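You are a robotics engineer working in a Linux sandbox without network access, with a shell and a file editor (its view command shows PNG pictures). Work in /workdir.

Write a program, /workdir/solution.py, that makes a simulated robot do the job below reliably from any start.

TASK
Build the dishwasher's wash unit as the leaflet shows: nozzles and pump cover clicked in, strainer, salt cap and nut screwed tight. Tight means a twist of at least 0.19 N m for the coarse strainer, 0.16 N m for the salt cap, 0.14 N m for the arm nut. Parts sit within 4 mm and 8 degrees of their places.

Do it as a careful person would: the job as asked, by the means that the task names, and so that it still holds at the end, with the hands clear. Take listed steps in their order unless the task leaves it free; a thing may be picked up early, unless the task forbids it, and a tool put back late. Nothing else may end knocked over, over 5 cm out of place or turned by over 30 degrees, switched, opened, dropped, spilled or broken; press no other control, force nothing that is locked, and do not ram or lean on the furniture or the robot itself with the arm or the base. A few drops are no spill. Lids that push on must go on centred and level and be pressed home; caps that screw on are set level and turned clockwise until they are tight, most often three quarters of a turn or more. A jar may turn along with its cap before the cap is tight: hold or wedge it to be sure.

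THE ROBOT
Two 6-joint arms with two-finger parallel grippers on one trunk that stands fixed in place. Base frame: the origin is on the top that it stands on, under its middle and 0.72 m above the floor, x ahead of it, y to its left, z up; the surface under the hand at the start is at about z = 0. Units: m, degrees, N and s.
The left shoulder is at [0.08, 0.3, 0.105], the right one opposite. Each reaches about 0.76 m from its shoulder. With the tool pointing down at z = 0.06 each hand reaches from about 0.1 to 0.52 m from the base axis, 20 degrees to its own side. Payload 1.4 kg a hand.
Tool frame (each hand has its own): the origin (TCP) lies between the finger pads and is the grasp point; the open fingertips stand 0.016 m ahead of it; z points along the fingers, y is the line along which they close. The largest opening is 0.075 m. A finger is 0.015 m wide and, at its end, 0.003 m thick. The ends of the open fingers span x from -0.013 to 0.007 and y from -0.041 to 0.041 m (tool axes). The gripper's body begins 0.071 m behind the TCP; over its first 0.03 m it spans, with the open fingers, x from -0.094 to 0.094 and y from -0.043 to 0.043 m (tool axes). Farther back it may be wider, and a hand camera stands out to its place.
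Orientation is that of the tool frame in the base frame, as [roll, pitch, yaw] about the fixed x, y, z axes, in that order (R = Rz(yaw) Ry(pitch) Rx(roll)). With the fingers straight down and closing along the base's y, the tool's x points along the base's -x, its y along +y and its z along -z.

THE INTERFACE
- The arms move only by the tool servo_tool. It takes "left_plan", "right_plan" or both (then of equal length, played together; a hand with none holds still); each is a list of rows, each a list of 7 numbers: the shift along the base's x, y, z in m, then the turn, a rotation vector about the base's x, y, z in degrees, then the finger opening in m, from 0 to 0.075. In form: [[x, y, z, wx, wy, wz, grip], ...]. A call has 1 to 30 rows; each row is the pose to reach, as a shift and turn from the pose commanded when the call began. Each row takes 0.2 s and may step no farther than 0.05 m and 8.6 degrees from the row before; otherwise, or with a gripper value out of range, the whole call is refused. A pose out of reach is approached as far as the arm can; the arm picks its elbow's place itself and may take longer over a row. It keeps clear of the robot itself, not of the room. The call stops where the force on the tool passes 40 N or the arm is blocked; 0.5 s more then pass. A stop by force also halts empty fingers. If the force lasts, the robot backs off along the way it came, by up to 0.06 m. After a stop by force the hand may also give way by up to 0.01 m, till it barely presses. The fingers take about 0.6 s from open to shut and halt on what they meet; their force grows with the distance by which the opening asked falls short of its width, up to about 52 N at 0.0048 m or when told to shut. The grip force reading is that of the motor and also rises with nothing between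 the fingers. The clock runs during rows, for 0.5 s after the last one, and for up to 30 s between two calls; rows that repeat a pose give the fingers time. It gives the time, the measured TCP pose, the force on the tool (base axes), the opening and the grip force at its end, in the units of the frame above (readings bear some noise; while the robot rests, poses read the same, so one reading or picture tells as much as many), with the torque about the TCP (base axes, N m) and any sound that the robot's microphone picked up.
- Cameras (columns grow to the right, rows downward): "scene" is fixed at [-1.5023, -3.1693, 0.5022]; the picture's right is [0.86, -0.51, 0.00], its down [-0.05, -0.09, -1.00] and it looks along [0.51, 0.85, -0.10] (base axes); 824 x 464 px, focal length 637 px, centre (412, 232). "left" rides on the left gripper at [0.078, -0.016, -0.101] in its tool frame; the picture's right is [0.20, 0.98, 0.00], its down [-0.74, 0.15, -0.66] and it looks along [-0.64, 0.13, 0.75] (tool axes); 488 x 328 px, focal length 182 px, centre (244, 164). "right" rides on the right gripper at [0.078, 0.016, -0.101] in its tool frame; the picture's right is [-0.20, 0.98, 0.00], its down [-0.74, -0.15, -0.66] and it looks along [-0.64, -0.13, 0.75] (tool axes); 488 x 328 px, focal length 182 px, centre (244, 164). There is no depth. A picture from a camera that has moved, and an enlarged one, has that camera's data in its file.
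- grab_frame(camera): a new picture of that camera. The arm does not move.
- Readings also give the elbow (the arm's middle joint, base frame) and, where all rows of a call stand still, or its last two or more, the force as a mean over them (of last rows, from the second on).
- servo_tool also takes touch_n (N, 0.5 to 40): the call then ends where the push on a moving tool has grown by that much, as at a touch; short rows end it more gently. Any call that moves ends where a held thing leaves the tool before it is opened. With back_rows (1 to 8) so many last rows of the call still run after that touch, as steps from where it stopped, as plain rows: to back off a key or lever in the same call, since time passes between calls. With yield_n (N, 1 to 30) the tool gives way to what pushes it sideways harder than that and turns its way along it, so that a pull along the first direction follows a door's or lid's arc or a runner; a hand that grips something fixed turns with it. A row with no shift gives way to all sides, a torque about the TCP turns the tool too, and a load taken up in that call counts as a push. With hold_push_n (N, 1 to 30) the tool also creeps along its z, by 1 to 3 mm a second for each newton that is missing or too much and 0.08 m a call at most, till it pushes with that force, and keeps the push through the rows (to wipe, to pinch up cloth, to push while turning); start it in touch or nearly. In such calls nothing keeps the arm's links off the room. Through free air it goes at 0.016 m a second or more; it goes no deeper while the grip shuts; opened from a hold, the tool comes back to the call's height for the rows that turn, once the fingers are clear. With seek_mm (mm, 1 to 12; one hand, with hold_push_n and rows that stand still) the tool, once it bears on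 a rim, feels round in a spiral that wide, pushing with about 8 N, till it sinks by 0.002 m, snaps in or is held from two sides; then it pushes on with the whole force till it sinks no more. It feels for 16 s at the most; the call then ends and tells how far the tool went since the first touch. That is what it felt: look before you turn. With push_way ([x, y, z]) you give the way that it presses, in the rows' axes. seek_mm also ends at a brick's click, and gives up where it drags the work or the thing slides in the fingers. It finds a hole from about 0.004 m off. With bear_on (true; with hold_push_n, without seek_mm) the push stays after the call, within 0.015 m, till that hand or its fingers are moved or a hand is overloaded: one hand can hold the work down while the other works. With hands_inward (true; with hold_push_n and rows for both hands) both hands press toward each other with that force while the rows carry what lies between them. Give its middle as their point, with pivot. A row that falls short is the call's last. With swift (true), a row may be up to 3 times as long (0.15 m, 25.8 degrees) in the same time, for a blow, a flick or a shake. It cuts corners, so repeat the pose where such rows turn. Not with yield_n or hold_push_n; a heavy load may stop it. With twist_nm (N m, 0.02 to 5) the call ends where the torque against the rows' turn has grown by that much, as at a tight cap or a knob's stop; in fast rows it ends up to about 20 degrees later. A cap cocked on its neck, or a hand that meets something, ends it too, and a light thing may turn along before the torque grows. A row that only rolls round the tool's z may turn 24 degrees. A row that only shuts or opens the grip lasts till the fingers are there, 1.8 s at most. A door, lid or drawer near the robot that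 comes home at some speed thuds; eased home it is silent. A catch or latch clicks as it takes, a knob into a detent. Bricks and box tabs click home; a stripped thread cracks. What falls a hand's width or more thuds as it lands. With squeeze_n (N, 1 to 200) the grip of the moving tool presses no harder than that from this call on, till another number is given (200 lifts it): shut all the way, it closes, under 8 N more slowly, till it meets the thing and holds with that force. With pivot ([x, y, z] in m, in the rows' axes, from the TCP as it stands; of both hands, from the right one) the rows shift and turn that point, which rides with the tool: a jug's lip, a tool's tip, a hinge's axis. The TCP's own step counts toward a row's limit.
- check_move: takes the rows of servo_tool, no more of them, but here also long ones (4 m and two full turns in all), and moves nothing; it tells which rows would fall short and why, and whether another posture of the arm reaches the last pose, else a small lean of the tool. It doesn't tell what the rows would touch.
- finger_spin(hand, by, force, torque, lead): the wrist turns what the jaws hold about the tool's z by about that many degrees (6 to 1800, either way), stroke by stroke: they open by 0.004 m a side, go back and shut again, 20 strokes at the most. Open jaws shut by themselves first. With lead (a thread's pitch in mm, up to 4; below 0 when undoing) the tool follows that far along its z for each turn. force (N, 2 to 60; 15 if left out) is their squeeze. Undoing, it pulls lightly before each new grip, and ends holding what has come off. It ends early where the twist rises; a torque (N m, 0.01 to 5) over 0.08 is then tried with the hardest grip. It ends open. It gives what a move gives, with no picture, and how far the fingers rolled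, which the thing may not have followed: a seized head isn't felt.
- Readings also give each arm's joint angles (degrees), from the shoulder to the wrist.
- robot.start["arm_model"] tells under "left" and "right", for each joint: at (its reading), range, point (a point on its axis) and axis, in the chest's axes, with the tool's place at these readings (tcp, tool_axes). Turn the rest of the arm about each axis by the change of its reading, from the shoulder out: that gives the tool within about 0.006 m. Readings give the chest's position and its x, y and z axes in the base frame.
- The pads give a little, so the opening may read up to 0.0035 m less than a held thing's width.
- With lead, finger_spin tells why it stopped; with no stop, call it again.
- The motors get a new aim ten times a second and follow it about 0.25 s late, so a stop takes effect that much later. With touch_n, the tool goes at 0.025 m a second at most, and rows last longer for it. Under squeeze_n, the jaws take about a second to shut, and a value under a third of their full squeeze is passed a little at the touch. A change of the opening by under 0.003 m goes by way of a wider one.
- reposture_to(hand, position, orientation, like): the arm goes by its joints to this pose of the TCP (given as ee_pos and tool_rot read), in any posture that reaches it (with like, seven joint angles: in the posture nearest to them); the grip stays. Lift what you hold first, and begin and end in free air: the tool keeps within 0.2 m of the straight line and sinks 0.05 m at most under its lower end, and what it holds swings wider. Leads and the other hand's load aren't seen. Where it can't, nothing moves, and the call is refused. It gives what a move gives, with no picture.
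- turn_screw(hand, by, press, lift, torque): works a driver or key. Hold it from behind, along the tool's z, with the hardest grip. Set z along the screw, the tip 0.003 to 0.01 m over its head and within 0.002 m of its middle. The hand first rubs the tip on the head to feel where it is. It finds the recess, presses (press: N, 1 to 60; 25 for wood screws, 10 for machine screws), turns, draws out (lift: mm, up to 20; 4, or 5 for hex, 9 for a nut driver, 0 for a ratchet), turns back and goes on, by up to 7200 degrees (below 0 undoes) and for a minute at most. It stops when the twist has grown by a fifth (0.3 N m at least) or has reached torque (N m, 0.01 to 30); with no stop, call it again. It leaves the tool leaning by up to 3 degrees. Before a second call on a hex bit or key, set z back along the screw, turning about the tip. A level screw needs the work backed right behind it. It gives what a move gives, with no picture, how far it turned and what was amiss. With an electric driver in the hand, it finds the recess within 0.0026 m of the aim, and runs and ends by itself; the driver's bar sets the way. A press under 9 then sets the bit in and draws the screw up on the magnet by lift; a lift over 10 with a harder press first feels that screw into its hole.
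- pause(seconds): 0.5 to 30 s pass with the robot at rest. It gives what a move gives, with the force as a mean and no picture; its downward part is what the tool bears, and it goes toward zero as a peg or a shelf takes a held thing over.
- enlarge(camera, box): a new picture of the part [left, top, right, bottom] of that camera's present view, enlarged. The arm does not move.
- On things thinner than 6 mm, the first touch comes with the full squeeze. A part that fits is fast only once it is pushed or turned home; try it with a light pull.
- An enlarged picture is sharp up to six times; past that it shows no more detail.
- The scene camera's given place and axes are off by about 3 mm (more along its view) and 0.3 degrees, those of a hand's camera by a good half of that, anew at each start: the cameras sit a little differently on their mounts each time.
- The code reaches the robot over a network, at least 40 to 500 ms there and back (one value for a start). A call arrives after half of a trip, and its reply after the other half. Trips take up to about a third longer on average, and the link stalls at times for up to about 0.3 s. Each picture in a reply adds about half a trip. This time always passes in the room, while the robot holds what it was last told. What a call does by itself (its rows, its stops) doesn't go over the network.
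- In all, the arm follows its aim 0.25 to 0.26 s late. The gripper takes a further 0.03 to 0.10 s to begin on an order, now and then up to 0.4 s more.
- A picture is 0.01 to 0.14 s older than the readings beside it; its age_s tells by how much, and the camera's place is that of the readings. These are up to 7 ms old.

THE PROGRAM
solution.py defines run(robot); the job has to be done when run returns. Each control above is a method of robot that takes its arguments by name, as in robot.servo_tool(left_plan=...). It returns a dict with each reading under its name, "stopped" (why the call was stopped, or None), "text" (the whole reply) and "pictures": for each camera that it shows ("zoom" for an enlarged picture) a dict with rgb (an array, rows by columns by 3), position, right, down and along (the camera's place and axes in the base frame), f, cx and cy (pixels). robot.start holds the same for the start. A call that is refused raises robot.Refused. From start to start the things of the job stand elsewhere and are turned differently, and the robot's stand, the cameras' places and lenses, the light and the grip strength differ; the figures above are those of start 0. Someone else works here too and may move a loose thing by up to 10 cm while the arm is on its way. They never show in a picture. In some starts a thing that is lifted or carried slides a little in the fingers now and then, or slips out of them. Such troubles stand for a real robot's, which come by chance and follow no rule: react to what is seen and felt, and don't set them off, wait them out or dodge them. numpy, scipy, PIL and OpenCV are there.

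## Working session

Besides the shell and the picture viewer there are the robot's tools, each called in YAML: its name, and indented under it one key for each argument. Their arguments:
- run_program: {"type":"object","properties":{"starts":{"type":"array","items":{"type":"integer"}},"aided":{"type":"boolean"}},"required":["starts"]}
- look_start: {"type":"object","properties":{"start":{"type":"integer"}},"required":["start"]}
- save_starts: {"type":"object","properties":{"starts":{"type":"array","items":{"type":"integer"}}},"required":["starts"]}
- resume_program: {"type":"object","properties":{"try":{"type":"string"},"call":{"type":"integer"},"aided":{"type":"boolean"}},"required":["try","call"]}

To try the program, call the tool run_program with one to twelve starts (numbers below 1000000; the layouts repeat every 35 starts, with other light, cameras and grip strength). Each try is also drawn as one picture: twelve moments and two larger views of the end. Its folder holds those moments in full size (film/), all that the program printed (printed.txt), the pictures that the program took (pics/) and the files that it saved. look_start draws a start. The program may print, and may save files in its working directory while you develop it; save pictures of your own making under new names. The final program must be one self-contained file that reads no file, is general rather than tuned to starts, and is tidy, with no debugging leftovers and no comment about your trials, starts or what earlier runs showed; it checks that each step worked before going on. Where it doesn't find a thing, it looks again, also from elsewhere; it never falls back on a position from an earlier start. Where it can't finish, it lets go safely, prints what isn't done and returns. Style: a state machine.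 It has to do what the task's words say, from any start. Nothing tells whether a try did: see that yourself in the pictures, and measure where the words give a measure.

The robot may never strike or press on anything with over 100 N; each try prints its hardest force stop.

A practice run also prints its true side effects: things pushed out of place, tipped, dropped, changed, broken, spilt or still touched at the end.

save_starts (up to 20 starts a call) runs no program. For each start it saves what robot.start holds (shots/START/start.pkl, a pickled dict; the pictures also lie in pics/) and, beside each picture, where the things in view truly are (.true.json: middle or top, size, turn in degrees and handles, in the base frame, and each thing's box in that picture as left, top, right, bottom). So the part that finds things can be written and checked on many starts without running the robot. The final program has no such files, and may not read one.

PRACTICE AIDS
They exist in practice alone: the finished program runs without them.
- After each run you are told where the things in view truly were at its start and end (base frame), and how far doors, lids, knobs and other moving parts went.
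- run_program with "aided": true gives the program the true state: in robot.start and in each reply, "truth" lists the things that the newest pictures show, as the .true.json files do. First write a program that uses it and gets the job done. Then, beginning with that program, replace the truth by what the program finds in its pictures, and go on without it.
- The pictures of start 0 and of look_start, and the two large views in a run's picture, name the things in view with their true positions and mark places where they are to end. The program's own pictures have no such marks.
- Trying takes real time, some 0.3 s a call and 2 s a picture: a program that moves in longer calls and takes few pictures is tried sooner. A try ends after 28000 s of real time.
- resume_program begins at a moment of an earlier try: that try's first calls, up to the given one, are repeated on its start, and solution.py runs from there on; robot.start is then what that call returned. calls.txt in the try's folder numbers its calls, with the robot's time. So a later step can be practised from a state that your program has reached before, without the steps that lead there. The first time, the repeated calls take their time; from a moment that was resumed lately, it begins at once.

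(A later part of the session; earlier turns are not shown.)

View /workdir/pics/a.png

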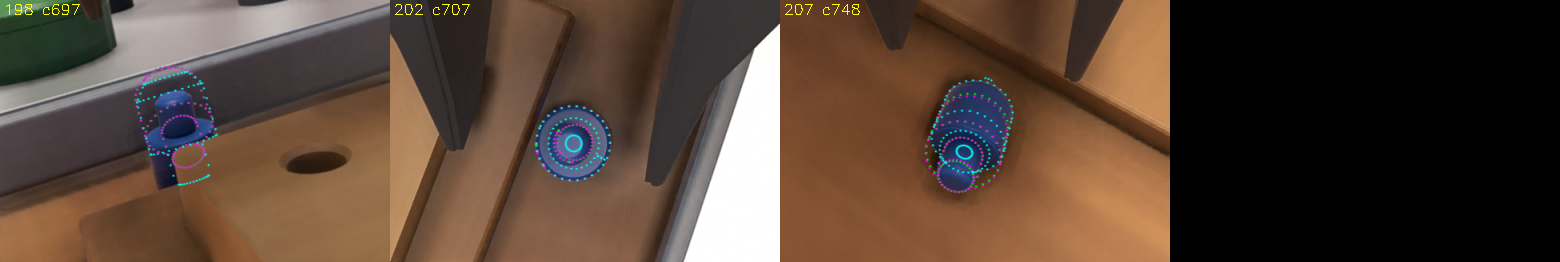

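```bash
cd /workdir; export OMP_NUM_THREADS=1; tail -12 runs/042_start19/log.txt | cut -c1-150; grep -h "plan spray\|turning" runs/042_start19/log.txt | cut -c1-130;  X="settle|plate 0|== |sight |seat 0"; echo; W=200 dev/lg 042_start3 704 716 "$X" | cut -c1-150; W=200 dev/lg 042_start18 702 714 "$X" | cut -c1-150; echo; W=200 dev/lg 042_start3 180 222 "$X|strain" | cut -c1-150; grep -n "^90[45]" runs/042_start2/calls.txt | cut -c1-300
```

```text
1122|1895 press [-1.3  1.2] 91.01 F 8.00
1123|1897 press [-1.9  1.2] 90.04 F 7.90
1124|1898  # servo_tool  heard: snap
1124|1898 press [-1.1  0.5] 86.28 F 6.90
1125|1900 eased [-1.4  1.7] 94.97 F 0.60 tips 18.6 probe 0
1125|1900 == RELEASE
1127|1903 == CHECK
1129|1903 seat 0.91 [-0.6  1.8 -2.1] yaw -128.2
1130|1903 check drive nozzle 0.77 [-0.3 -0.1  0. ] tilt 0.7 TRUE [331.  60. 109.] y-159 t1
1130|1903 == NEXT
1130|1903 == ALIGN
1130|1903 == PARK
540|884 plan spray nozzle right cost 0.5 lean 10 hole -86 rest None at [ 446.1 -462.4   19.4]
570|931 plan spray nozzle right cost 0.8 lean -15 hole 86 rest None at [ 414.9 -571.    11.6]
742|1160 plan spray nozzle right cost 0.4 lean 10 hole -48 rest None at [ 326.  -308.1   12.5]
772|1201 plan spray nozzle right cost 0.4 lean 10 hole 48 rest None at [ 303.5 -242.9   11.2]
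801|1240 plan spray nozzle right cost 0.7 lean 15 hole 86 rest None at [ 423.3 -538.1   11.1]
804|1249 plan spray nozzle right cost 0.8 lean -10 hole 86 rest None at [ 271.9 -543.9   11.1]
836|1291 plan spray nozzle right cost 0.5 lean 10 hole -124 rest None at [ 262.9 -320.5   11.1]
861|1333 plan spray nozzle right cost 22.3 lean 98 hole -124 rest [ 338.4 -249.1    8.1] at [ 430.8 -524.2   16.7]
880|1378 plan spray nozzle right cost 17.4 lean -98 hole -124 rest [ 350.9 -258.4    8.1] at [ 338.  -260.6    9. ]
899|1426 plan spray nozzle right cost 12.9 lean -45 hole -124 rest None at [ 341.3 -259.7    8.8]
932|1482 plan spray nozzle right cost 17.1 lean 68 hole 124 rest [ 316.9 -266.4    8.1] at [ 232.3 -285.9    7.5]
955|1533 plan spray nozzle left cost 9.7 lean -45 hole 124 rest None at [ 314.4 -258.8   12.7]

704|1072 check spray nozzle 0.72 [ 0.2  0.  -1.5] tilt 1.2 TRUE [376. 139. 109.] y-4 t2
704|1072 plan spray nozzle left cost 18.3 lean -98 hole 124 rest [190.6 510.8   8.1] at [356.3 -25.2   8.7]
707|1086 recheck 0.70 [ 1.1  0.1 -2.6] tilt 92 TRUE [359. -27.   7.] y141 t90
710|1090   strain left [-2.4 -0.1 -7.8] 1.04 F [-0.3  0.2  2.2]
711|1091   strain left [ -4.6   0.8 -14.7] 1.42 F [-2.  -0.2  6.3]
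712|1092   strain left [ -6.3   1.9 -21. ] 2.23 F [-0.9 -1.3  8.2]
713|1093   strain left [ -8.    2.9 -27.2] 3.43 F [-1.8  0.4 10.8]
713|1093 close [ 1.5 -1.   6.2] F 10.80
713|1093 TROUBLE GRIP the fingers met something on their way down
714|1095 plan spray nozzle left cost 23.2 lean 90 hole 124 rest [170.5 513.5   8.1] at [357.4 -25.1   6.1]
702|926 check spray nozzle 0.67 [ 0.7  0.7 -1. ] tilt 1.4 TRUE [329. -19. 109.] y160 t1
702|926 plan spray nozzle right cost 53.5 lean 68 hole 124 rest [ 246.3 -169.3    8.1] at [ 328.7 -491.1    7.8]
705|943 recheck 0.45 [ 2.3 -2.3 -0.9] tilt 93 TRUE [ 323. -490.    7.] y0 t90
707|946   strain right [-2.7  3.  -8.2] 2.06 F [0.5 1.1 3.5]
708|947   strain right [-10.6   3.4 -10.3] 3.51 F [-0.9  2.1  6. ]
709|948   strain right [-17.5   3.8 -12.2] 4.86 F [0.8 2.7 5.9]
710|948   strain right [-24.    4.1 -13.9] 6.21 F [2.3 4.  6.9]
711|949   strain right [-30.3   4.2 -15.8] 7.78 F [2.1 3.5 7.4]
711|949 close [ 6.2 -0.1  2.1] F 7.40
711|949 TROUBLE GRIP the fingers met something on their way down
712|951 plan spray nozzle right cost 44.9 lean -55 hole 124 rest [ 414.4 -176.4    8.1] at [ 331.  -493.4    6.8]

182|293 close [ 0.8 -0.5  0. ] F -0.40
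183|295 shut 50.70 38.70
185|296 held 0.75 0.77 [-0.4  0.1  0.3  0.1  0.1  0. ]
186|296 carry cost 0.5 heading 97.50 165.00
190|302 held 0.74 0.64 [ 0.1  0.  -0.3  0.1 -1.2 -0. ]
191|305 near [-0.6 -0.2] 38.43 F 0.30
192|306 lower 29.60 [ 0.5 -0.8] 35.81 F 5.10 
193|311 lower 29.60 [ 0.1 -1.2] 35.52 F 6.70 wiggled
194|312 BACK OFF salt cap 1 46.93 -0.50
197|312 held 0.70 0.62 [ 0.1 -0.  -0.  -0.  -0.2 -0. ]
199|316 near [ 0.1 -0.6] 38.52 F 0.30
200|317 lower 29.60 [-0.4 -0.6] 35.33 F 3.30 
201|322 lower 29.60 [-0.  -0.2] 35.12 F 6.20 wiggled
202|324 BACK OFF salt cap 2 45.99 -0.60
205|324 held 0.71 0.67 [ 0.  -0.1  0.2  0.8  0.7 -0. ]
209|329 near [ 0.7 -0.2] 38.58 F 0.00
210|330 lower 29.60 [ 1.4 -0.3] 35.79 F 2.50 
211|335 lower 29.60 [ 0.6 -1.1] 35.27 F 6.40 wiggled
212|337 BACK OFF salt cap 3 45.45 -0.90
215|337 held 0.66 0.64 [ 0.   0.   0.   0.   0.4 -0. ]
217|340 near [0.4 0.1] 39.29 F -1.00
218|341 lower 29.60 [ 0.2 -0.4] 31.30 F -0.40 
219|343 lower 26.40 [ 0.3 -0.8] 28.11 F 1.50 
220|348 stroke 164.03 False False [-0.2 -0.5  2.5] T 0.03 F 1.10 TRUE [300.  88.  38.] y0 t0
222|350 screwing left 2.59 367.50 202.50 lean 0
904:904 1225.5 s check_move
905:905 1229.2 s servo_tool
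```

```bash
cd /workdir && wc -l src/*.py && cat src/a_base.py src/b_arm.py src/c_shapes.py
```

```text
   103 src/a_base.py
   144 src/b_arm.py
   252 src/c_shapes.py
   170 src/d_vision.py
   119 src/e_plan.py
   247 src/f_hand.py
   239 src/g_find.py
   393 src/h_bench.py
   248 src/i_grasps.py
   502 src/j_job.py
  2417 total
"""Builds the dishwasher's wash unit.

Lengths are in millimetres and angles in degrees, except where the robot is called.
Poses are 4 x 4 matrices; a part's own z runs up its axis from its foot.
"""
import re
from copy import copy
from dataclasses import dataclass
from enum import Enum

import cv2
import numpy as np
from scipy.spatial import ConvexHull
from scipy.spatial.transform import Rotation

HANDS = ('left', 'right')
UP = np.array([0., 0., 1.])
RAD = np.pi / 180


# ---------------------------------------------------------------- geometry

def norm(v):
    return np.linalg.norm(v, axis=-1)


def unit(v):
    return v / np.maximum(norm(v), 1e-12)[..., None]


def angle(a, b):
    return np.arctan2(norm(np.cross(a, b)), (a * b).sum(-1)) / RAD


def bearing(v):
    return np.arctan2(v[..., 1], v[..., 0]) / RAD


def wrap(deg, period=360):
    return (deg + period / 2) % period - period / 2


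def rot(axis, deg):
    c, s = np.cos(np.multiply(deg, RAD)), np.sin(np.multiply(deg, RAD))
    j, k = (axis + 1) % 3, (axis + 2) % 3
    R = np.zeros(np.shape(c) + (3, 3))
    R[..., axis, axis] = 1
    R[..., j, j] = R[..., k, k] = c
    R[..., k, j], R[..., j, k] = s, -s
    return R


def turn(vector):
    return Rotation.from_rotvec(np.multiply(vector, RAD)).as_matrix()


def turn_of(R):
    return Rotation.from_matrix(R).as_rotvec() / RAD


def swing(a, b):
    """The least rotation that takes direction a to b."""
    return turn(unit(np.cross(a, b) + [1e-9, 0, 0]) * angle(a, b))


def pose(p=(0, 0, 0), R=np.eye(3)):
    T = np.zeros(np.broadcast_shapes(np.shape(p)[:-1], np.shape(R)[:-2]) + (4, 4))
    T[..., :3, :3], T[..., :3, 3], T[..., 3, 3] = R, p, 1
    return T


def inv(T):
    R = np.swapaxes(T[..., :3, :3], -1, -2)
    return pose(-(R @ T[..., :3, 3:])[..., 0], R)


def place(T, points):
    points = np.asarray(points, float)
    if points.ndim == 1:
        return T[..., :3, :3] @ points + T[..., :3, 3]
    return points @ np.swapaxes(T[..., :3, :3], -1, -2) + T[..., None, :3, 3]


def twist(d):
    return pose(d[..., :3], turn(d[..., 3:]))


def twist_of(T):
    return np.concatenate([T[..., :3, 3], turn_of(T[..., :3, :3])], -1)


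def between(A, B, n):
    """n poses on the straight way from A (left out) to B."""
    t = np.arange(1, n + 1)[:, None] / n
    R = turn(t * turn_of(B[:3, :3] @ A[:3, :3].T)) @ A[:3, :3]
    return pose(A[:3, 3] + t * (B[:3, 3] - A[:3, 3]), R)


def about(point, R):
    """The motion that turns by R about a point."""
    return pose(point - R @ point, R)


# ---------------------------------------------------------------- arm kinematics

BASE = {'left': np.array([60., 300., 0.]), 'right': np.array([60., -300., 0.])}
MOUNT = {'left': pose([78, -16, -100.3], turn([-34.35, -27.95, 74.70])),
         'right': pose([78, 16, -100.3], turn([-29.52, -36.24, 96.83]))}
DOWN = np.diag([-1., 1., -1.])
JOINT_LOW = np.array([-140, -88, 2, -88, -88, -118])
JOINT_HIGH = np.array([140, 118, 175, 88, 88, 118])
SHOULDER, UPPER_ARM = np.array([20., 0, 105]), np.array([0., 0, 264])
FOREARM, WRIST, GRIPPER = np.array([245., 0, 60]), np.array([74., 0, 0]), np.array([44., 0, 166.4])


def chain(q):
    """Joint points, the wrist link's axes and the tool pose, from the arm's own base."""
    waist, fore = rot(2, q[..., 0]), q[..., 1] + q[..., 2] - 90
    link = waist @ rot(1, fore + q[..., 3])
    steps = [waist @ SHOULDER, waist @ rot(1, q[..., 1]) @ UPPER_ARM, waist @ rot(1, fore) @ FOREARM, link @ WRIST]
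    points = np.cumsum(np.stack(steps, -2), -2)
    R = link @ rot(2, q[..., 4]) @ rot(0, q[..., 5]) @ rot(1, 90)
    return points, link, pose(points[..., 3, :] + R @ GRIPPER, R)


def solve(T):
    """Joint angles for a tool pose given from the arm's own base; NaN where out of reach."""
    R = T[..., :3, :3]
    wrist = T[..., :3, 3] - R @ GRIPPER
    waist = bearing(wrist)
    L = rot(2, -waist) @ R
    pitch = np.arctan2(-L[..., 2, 2], L[..., 0, 2])
    side = np.arcsin(np.clip(L[..., 1, 2], -1, 1)) / RAD
    r = norm(wrist[..., :2]) - SHOULDER[0] - WRIST[0] * np.cos(pitch)
    z = wrist[..., 2] - SHOULDER[2] + WRIST[0] * np.sin(pitch)
    a, b, d = norm(UPPER_ARM), norm(FOREARM), np.hypot(r, z)
    with np.errstate(invalid='ignore'):
        upper = 90 - (np.arctan2(z, r) + np.arccos((a * a + d * d - b * b) / (2 * a * d))) / RAD
        elbow = 180 - (np.arccos((a * a + b * b - d * d) / (2 * a * b)) - np.arctan2(FOREARM[2], FOREARM[0])) / RAD
    M = np.swapaxes(rot(1, pitch / RAD) @ rot(2, side), -1, -2) @ L
    roll = np.arctan2(M[..., 1, 0], -M[..., 2, 0]) / RAD
    return np.stack([waist, upper, elbow, pitch / RAD - upper - elbow + 90, side, roll], -1)


def slack(q):
    """Degrees left to the nearest joint limit."""
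    return np.nan_to_num(np.minimum(q - JOINT_LOW, JOINT_HIGH - q).min(-1), nan=-99)


def weight_torques(q):
    points, link, T = chain(q)
    hand = points[..., 3:, :] + 60 * T[..., None, :3, 2]
    middles = np.concatenate([(points[..., :-1, :] + points[..., 1:, :]) / 2, hand], -2)
    weights = 9.81e-3 * np.array([1.4, 1., .5, .9])
    torques = np.zeros(q.shape)
    for j in range(4):
        lever = weights[j:] @ (middles[..., j:, :] - points[..., j:j + 1, :])
        axis = link[..., :, 2 if j == 3 else 1]
        torques[..., j + 1] = lever[..., 0] * axis[..., 1] - lever[..., 1] * axis[..., 0]
    return torques


def aimed(hand, point, lean=0., yaw=0.):
    """Tool pose at a point: fingers down, leaning away from the arm's base."""
    return pose(point, rot(2, bearing(point - BASE[hand])) @ rot(1, -lean) @ rot(2, yaw) @ DOWN)


class Calibration:
    """Kalman filter over the sump plate's place and over what parts each arm from its readings:
    joint offsets, flex under weight, joint gains, the stand and the camera's mount."""
    MEAN = np.r_[[0] * 6, 0, .1, .1, .35, .4, 0, [0] * 18]
    SPREAD = np.r_[.7, 1, 1.7, 2.3, 1.7, 1.5, 0, .05, .1, .25, .4, 0, [1] * 6,
                   7, 4, 2, .5, .8, .1, 1.2, 1.2, 1.2, .12, .12, .12]
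    OWN = {'left': slice(0, 30), 'right': slice(30, 60)}

    def __init__(self):
        self.x = np.r_[self.MEAN, self.MEAN, 0, 0, 0]
        self.P = np.diag(np.r_[self.SPREAD, self.SPREAD, 1, 1, 1] ** 2)

    def own(self, hand, x):
        return (self.x if x is None else x)[..., self.OWN[hand]]

    def joint_error(self, hand, q, x=None):
        y = self.own(hand, x)
        return y[..., :6] + y[..., 6:12] * weight_torques(q) + y[..., 12:18] * (q - [0, 10, 80, 70, 0, 0]) / 100

    def stand(self, hand, x=None):
        return pose(BASE[hand]) @ twist(self.own(hand, x)[..., 18:24])

    def tool(self, hand, q, x=None):
        """Where the tool truly is when the joints read q."""
        return self.stand(hand, x) @ chain(q + self.joint_error(hand, q, x))[2]

    def mount(self, hand, x=None):
        return MOUNT[hand] @ twist(self.own(hand, x)[..., 24:])

    def camera(self, hand, q, x=None):
        return self.tool(hand, q, x) @ self.mount(hand, x)

    def joints(self, hand, T):
        """What the joints read when the tool truly is at T."""
        q = true = solve(inv(self.stand(hand)) @ T)
        for _ in range(2):
            q = true - self.joint_error(hand, q)
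        return q

    def plate(self, x=None):
        x = self.x if x is None else x
        return pose(x[..., 60:] * [1, 1, 0], rot(2, x[..., 62]))

    def put_plate(self, T, spread):
        self.x[60:] = T[0, 3], T[1, 3], bearing(T[:, 0])
        self.P[60:], self.P[:, 60:] = 0, 0
        self.P[60:, 60:] = np.diag(np.square(spread))

    def jolt_plate(self, spread):
        self.P[60:, 60:] += np.diag(np.square(spread))

    def linear(self, f):
        values = f(self.x + 1e-4 * np.eye(64, 63))
        return values[-1], (values[:-1] - values[-1]).T / 1e-4

    def spread(self, hand, q, T=None):
        """Covariance of the twist, about itself, by which a thing at T (or the plate) may seem off."""
        def view(x):
            return inv(self.camera(hand, q, x)) @ (self.plate(x) if T is None else T)
        J = self.linear(lambda x: twist_of(inv(view(self.x)) @ view(x)))[1]
        return J @ self.P @ J.T

    def saw_plate(self, hand, q, seen, blur=1.):
        """Takes in the plate's pose as seen from a hand's camera; a plate that is far from its place has been moved."""
        def miss(x):
            return twist_of(inv(self.plate(x)) @ self.camera(hand, q, x) @ seen)

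        noise = np.diag(np.square([.7] * 3 + [.17] * 3)) * blur ** 2
        r, J = self.linear(miss)
        if r @ np.linalg.solve(J @ self.P @ J.T + noise, r) > 70:
            log('plate moved', r)  #dbg
            self.put_plate(self.camera(hand, q) @ seen, (40, 40, 10))
        x0 = self.x
        for _ in range(2):
            r, J = self.linear(miss)
            K = self.P @ J.T @ np.linalg.inv(J @ self.P @ J.T + noise)
            self.x = x0 - K @ (r + J @ (x0 - self.x))
        self.P = self.P - K @ J @ self.P


# ---------------------------------------------------------------- shapes and their edges

class Lathe:
    """A turned shape; its profile runs anticlockwise round the material in the (radius, z) plane."""

    def __init__(self, profile, at=(0, 0), count=40, smooth=()):
        self.profile, self.at = np.array(profile, float), np.array([*at, 0.])
        a = np.arange(count) * 2 * np.pi / count
        self.ring = np.c_[np.cos(a), np.sin(a), 0 * a]
        rings = [r * self.ring + z * UP for i, (r, z) in enumerate(self.profile) if r > 0 and i not in smooth]
        self.points, self.tangents = np.vstack(rings), np.tile(np.cross(UP, self.ring), (len(rings), 1))
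        self.faces = [(*p, *q) for p, q in zip(self.profile, self.profile[1:])]

    def edges(self, eye):
        e = eye - self.at
        points, tangents = [self.points], [self.tangents]
        for r0, z0, r1, z1 in self.faces:
            if z1 - z0 < 2.5:
                continue
            slope = (r1 - r0) / (z1 - z0)
            half = np.arccos(np.clip((r0 + slope * (e[2] - z0)) / max(norm(e[:2]), 1e-6), -1, 1))
            n = int(np.clip((z1 - z0) / 2, 3, 25))
            t = (np.arange(n)[:, None] + .5) / n
            for b in np.arctan2(e[1], e[0]) + np.array([half, -half]):
                out = np.array([np.cos(b), np.sin(b), 0])
                points.append((r0 + t * (r1 - r0) + .02) * out + (z0 + t * (z1 - z0)) * UP)
                tangents.append(np.tile(unit(slope * out + UP), (n, 1)))
        return np.vstack(points) + self.at, np.vstack(tangents)

    def hides(self, points, eye):
        Q, D, far = points - self.at, unit(eye - points), norm(eye - points)
        hit = np.zeros(len(points), bool)
        with np.errstate(all='ignore'):
            for r0, z0, r1, z1 in self.faces:
                if z0 == z1:
                    t = (z0 - Q[:, 2]) / D[:, 2]
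                    r = norm(Q[:, :2] + t[:, None] * D[:, :2])
                    hit |= (t > .2) & (t < far) & ((r - r0) * (r - r1) < 0)
                    continue
                slope = (r1 - r0) / (z1 - z0)
                r = r0 + slope * (Q[:, 2] - z0)
                a = D[:, 0] ** 2 + D[:, 1] ** 2 - (slope * D[:, 2]) ** 2
                b = Q[:, 0] * D[:, 0] + Q[:, 1] * D[:, 1] - r * slope * D[:, 2]
                root = np.sqrt(b * b - a * (Q[:, 0] ** 2 + Q[:, 1] ** 2 - r * r))
                for t in (-b - root) / a, (-b + root) / a:
                    z = Q[:, 2] + t * D[:, 2]
                    hit |= (t > .2) & (t < far) & ((z - z0) * (z - z1) < 0)
        return hit

    def solids(self):
        """Convex pieces, as points, that together fill its outline."""
        return [np.vstack([r0 * self.ring + z0 * UP, r1 * self.ring + z1 * UP]) + self.at
                for r0, z0, r1, z1 in self.faces if z1 > z0]


class Slab:
    """A convex outline, anticlockwise, between two heights; holes may be seen into as deep as `skin`."""

    def __init__(self, corners, low, high, levels=None, step=6., skin=0.):
        corners = np.array(corners, float)
        sides = np.roll(corners, -1, 0) - corners
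        out = unit(np.c_[sides[:, 1], -sides[:, 0]])
        self.normals = np.vstack([np.c_[out, 0 * out[:, 0]], UP, -UP])
        self.offsets = np.r_[(out * corners).sum(1), high, -low]
        counts = np.maximum(1, norm(sides) // step).astype(int)
        rim = np.vstack([c + np.outer((np.arange(n) + .5) / n, s) for c, s, n in zip(corners, sides, counts)])
        levels = levels or (low, high)
        self.points = np.vstack([np.c_[rim, np.full(len(rim), z)] for z in levels])
        self.tangents = np.tile(np.c_[np.repeat(unit(sides), counts, 0), np.zeros(len(rim))], (len(levels), 1))
        self.corners = np.array([(*c, z) for c in corners for z in (low, high)])
        self.solid_below = high - skin

    def edges(self, eye):
        return self.points, self.tangents

    def hides(self, points, eye):
        rate, room = (eye - points) @ self.normals.T, self.offsets - .01 - points @ self.normals.T
        with np.errstate(all='ignore'):
            t = room / rate
        crossed = np.where(rate < 0, t, 0).max(1).clip(0) < np.where(rate >= 0, t, 1).min(1).clip(None, 1)
        return crossed & ((points[:, 2] < self.solid_below) | (points[:, 2] > self.offsets[-2]))

    def solids(self):
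        return [self.corners]


def box(a, b, x=0, y=0):
    return [(x + a, y + b), (x - a, y + b), (x - a, y - b), (x + a, y - b)]


def rounded(a, b, r):
    return [np.array(c) + r * np.array([np.cos(t), np.sin(t)])
            for k, c in enumerate(box(a - r, b - r)) for t in np.pi / 2 * (k + np.linspace(0, 1, 5))]


def tube(outer, inner, height, chamfer):
    return [Lathe([(inner, 0), (outer, 0), (outer, height), (inner + chamfer, height), (inner, height - chamfer),
                   (inner, 0)], smooth=(5,))]


def bore(x, y, radius, top, depth, count):
    return Lathe([(radius + 1, top), (radius, top - 1), (radius, top - depth)], (x, y), count, smooth=(0, 2))


def nozzle(dot):
    return [Lathe([(0, 0), (3.4, 0), (3.9, .8), (3.9, 7.4), (7.5, 7.4), (7.53, 18.55), (5.05, 21.8), (dot, 21.85),
                   (0, 21.85)], count=30, smooth=(2,))]


def blocks(T, rows):
    """Obstacles that stand on the table, each from (x, y, half length, half width, rounding, low, high)."""
    rows = np.array(rows, float)
    xy = place(T, rows[:, :3] * [1, 1, 0])[:, :2]
    return np.c_[xy, np.full(len(rows), bearing(T[:, 0])), rows[:, 2:5], rows[:, 5:] + T[2, 3]]


def prisms(rows):
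    """Obstacles as convex pieces."""
    return [place(pose([x, y, 0], rot(2, yaw)), [(*c, z) for c in rounded(a + r, b + r, r) for z in (low, high)])
            for x, y, yaw, a, b, r, low, high in rows]


# ---------------------------------------------------------------- the kit

DECK = 22.4
FILTER, PUMP, VALVE, SALT, SPINDLE = (-82, -40), (-75, 48), (75, 48), (82, -40), (0, 0)
PLATE = [Slab(rounded(134.7, 87.7, 25), 0, 20, levels=[20]),
         Slab(rounded(130.8, 84.2, 22.7), 20, DECK, levels=[DECK]),
         Lathe([(31.6, DECK), (31.6, 33), (29.6, 33), (28.4, 31.8), (28.4, DECK)], FILTER, 56, smooth=(2,)),
         Lathe([(23.8, DECK), (23.8, 32.6), (20.5, 32.6), (20.5, DECK)], PUMP, 44),
         Lathe([(2.45, DECK), (2.45, 36), (0, 37)], PUMP, 8, smooth=(1,)),
         Lathe([(12, DECK), (12, 35.1), (5.5, 35.1), (4.3, 33.9), (4.3, DECK)], VALVE, 24, smooth=(2,)),
         Lathe([(22, DECK), (22, 35.6), (17, 35.6), (17, DECK)], SALT, 40),
         Lathe([(7.9, DECK), (7.9, 121.3), (6.2, 123), (0, 123)], count=16)]
PLATE_BLOCKS = [(0, 0, 110, 63, 25, 0, DECK), (*FILTER, 0, 0, 31.6, 0, 33), (*PUMP, 0, 0, 23.8, 0, 35),
                (*VALVE, 0, 0, 12, 0, 35), (*SALT, 0, 0, 22, 0, 35.6), (*SPINDLE, 0, 0, 8, 0, 123)]
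ARM_REST_BLOCKS = [(0, 0, 63, 30, 0, 0, 12)]
LEAFLET_BLOCKS = [(96, 0, 88 - .36 * z, 212, 0, 0, z + 45) for z in range(0, 250, 45)]  # from the middle of its foot
NOZZLE_BOARD_BLOCKS = [(0, 0, 95, 125, 0, 0, 8), (0, 20, 75, 12, 0, 0, 16), (0, -65, 80, 42, 0, 0, 20)]
SUMP_BOARD_BLOCKS = [(0, 0, 105, 125, 0, 0, 8), (72, -88, 16, 16, 0, 0, 24)]
ARM_OUTLINE = [(180, 8), (172, 14.3), (30, 24), (-30, 24), (-172, 14.3), (-180, 8)]
ARM_OUTLINE += [(-x, -y) for x, y in ARM_OUTLINE]
SPRAY_HOLES, DRIVE_HOLES = (48, -48, 86, -86, 124, -124), (162, -162)


@dataclass(eq=False)
class Kind:
    name: str
    colour: str
    height: float
    radius: float
    shapes: list
    width: float        # between the pads
    grip_at: tuple      # height of the grasp on the axis; if three: from above, aslant and from its foot's side
    depth: float        # of the grasp from the fingertips
    seat: tuple         # on the plate; None for the wash arm's holes
    mouth: float        # height of its foot when it meets its seat
    home: float         # height of its foot when it is home
    drop: float = 0.    # how far over home it is let go
    clicks: bool = False
    torque: float = 0.  # least twist that counts as tight, N m
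    pitch: float = 0.
    turns: float = 0.   # from the start of its thread till it is tight
    two_ended: bool = False

    @property
    def middle(self):
        return UP * self.height / 2

    @property
    def size(self):
        return max(self.height, 2 * self.radius)

    @property
    def fastens(self):
        return self.clicks or self.torque > 0

    @property
    def gape(self):
        """How far the fingers open for it."""
        return min(self.width + 16, 75)

    def rise(self, axis):
        """Half its height when its axis points this way."""
        return abs(axis[2]) * self.height / 2 + norm(axis[:2]) * self.radius


SLEEVE = Kind('mesh sleeve', 'mesh', 39.9, 27.6,
              [Lathe([(24.2, 0), (27.5, 0), (27.5, 5.8), (27.6, 33.5), (27.6, 39.9), (25.2, 39.9), (24.2, 38.9),
                      (24.2, 0)], count=60, smooth=(7,))], 55, 30, 10, FILTER, 33, DECK, two_ended=True)
IMPELLER = Kind('pump impeller', 'yellow', 27, 17,
                [Lathe([(0, 0), (17, 0), (17, 3), (0, 3)]),
                 Lathe([(6.5, 11), (6.5, 26), (5.5, 27), (0, 27)], smooth=(0,))], 13, 22, 7, PUMP, 37, DECK)
CHECK_VALVE = Kind('check valve', 'red', 29, 12,
                   [Lathe([(0, 0), (3, 0), (3.9, 1), (3.9, 12), (12, 12), (12, 15.1), (6, 15.1), (6, 28.3), (5.2, 29),
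                           (0, 29)], smooth=(2, 8))], 12, 25, 6, VALVE, 35.1, 23.8)
SALT_CAP = Kind('salt cap', 'green', 21, 26,
                [Lathe([(0, 17), (22.5, 17), (22.5, 0), (25.85, 0), (26, 19), (24, 21), (0, 21)], count=60, smooth=(1,))],
                52, (13, 13, 8), 8, SALT, 35.6, DECK, torque=.16, pitch=3, turns=2)
STRAINER = Kind('coarse strainer', 'black', 58.6, 29,
                [Lathe([(0, 0), (22.3, 0), (23.6, 1.5), (23.6, 39), (29, 39), (29, 43), (0, 43)], count=60,
                       smooth=(2,))], 58, 41, 6, FILTER, 62.2, 24.2, torque=.19, pitch=4, turns=.9)
COVER = Kind('pump cover', 'white', 34, 27,
             [Lathe([(0, 30), (24.2, 30), (24.2, 0), (27, 0), (27, 31), (24.5, 34), (0, 34)], count=60, smooth=(1,))],
             54, (22, 22, 12), 10, PUMP, 32.6, DECK, clicks=True)
PILLAR = Kind('arm pillar', 'jet', 62.3, 13.9, tube(13.9, 8.4, 62.3, 1),
              27.5, 48, 10, SPINDLE, 123, DECK, two_ended=True)
RING = Kind('bearing ring', 'white', 8, 17, tube(17, 8.5, 8, 1), 33.5, 4.5, 5, SPINDLE, 123, 84.4, two_ended=True)
WASH_ARM = Kind('wash arm', 'grey', 14, 24,
                [Slab(ARM_OUTLINE, 0, 14, skin=1.5), bore(0, 0, 8.3, 14, 14, 32)]
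                + [bore(x, 0, 4.1, 14, 14, 16) for x in SPRAY_HOLES + DRIVE_HOLES], 48, 7, 7, SPINDLE, 123, 92.3)
WASHER = Kind('thrust washer', 'yellow', 3.4, 16, tube(16, 8.5, 3.4, .8),
              31.5, 1.7, 4, SPINDLE, 123, 106.3, drop=5, two_ended=True)
NUT = Kind('arm nut', 'black', 21.6, 17,
           [Lathe([(0, 14), (8.3, 14), (8.3, 0), (17.1, 0), (17.1, 14.5), (16, 18.6), (7.3, 21.5), (0, 21.6)],
                  smooth=(1, 6))],
           34, (11, 11, 7), 7, SPINDLE, 123, 110.6, torque=.14, pitch=2, turns=6.1)
SPRAY, DRIVE = (Kind(name, colour, 22, 7.5, nozzle(dot), 15, (20.3, 19.5, 12), 5, None, 106.3, 98.9, clicks=True)
                for name, colour, dot in (('spray nozzle', 'blue', 1.6), ('drive nozzle', 'orange', 2.8)))
HOLES = {SPRAY: SPRAY_HOLES, DRIVE: DRIVE_HOLES}
LEAFLET = [SLEEVE, IMPELLER, CHECK_VALVE, SALT_CAP, STRAINER, COVER, PILLAR, RING, WASH_ARM, WASHER, NUT,
           *[SPRAY] * 6, *[DRIVE] * 2]
SMALL_KINDS = [kind for kind in dict.fromkeys(LEAFLET) if kind is not WASH_ARM]


@dataclass(eq=False)
class Part:
    kind: Kind
    pose: np.ndarray
    trust: float = 1.
    eye: np.ndarray = None  # from where it was seen

    @property
    def middle(self):
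        return place(self.pose, self.kind.middle)

    def pieces(self):
        return pieces(self.kind.shapes, self.pose)

    def overlaps(self, other):
        return norm(self.middle - other.middle) < .8 * (self.kind.radius + other.kind.radius)

    def blocks(self):
        kind, T = self.kind, self.pose
        if kind is WASH_ARM:
            return blocks(T, [(0, 0, 60, 24, 0, 0, 14), (0, 0, 165, 3, 15, 0, 14)])
        axis = T[:3, 2]
        rise = kind.rise(axis)
        length = max(0, norm(axis[:2]) * kind.height / 2 - (1 - abs(axis[2])) * kind.radius / 2)
        return blocks(pose(self.middle, rot(2, bearing(axis))), [(0, 0, length, 0, kind.radius, -rise, rise)])
```

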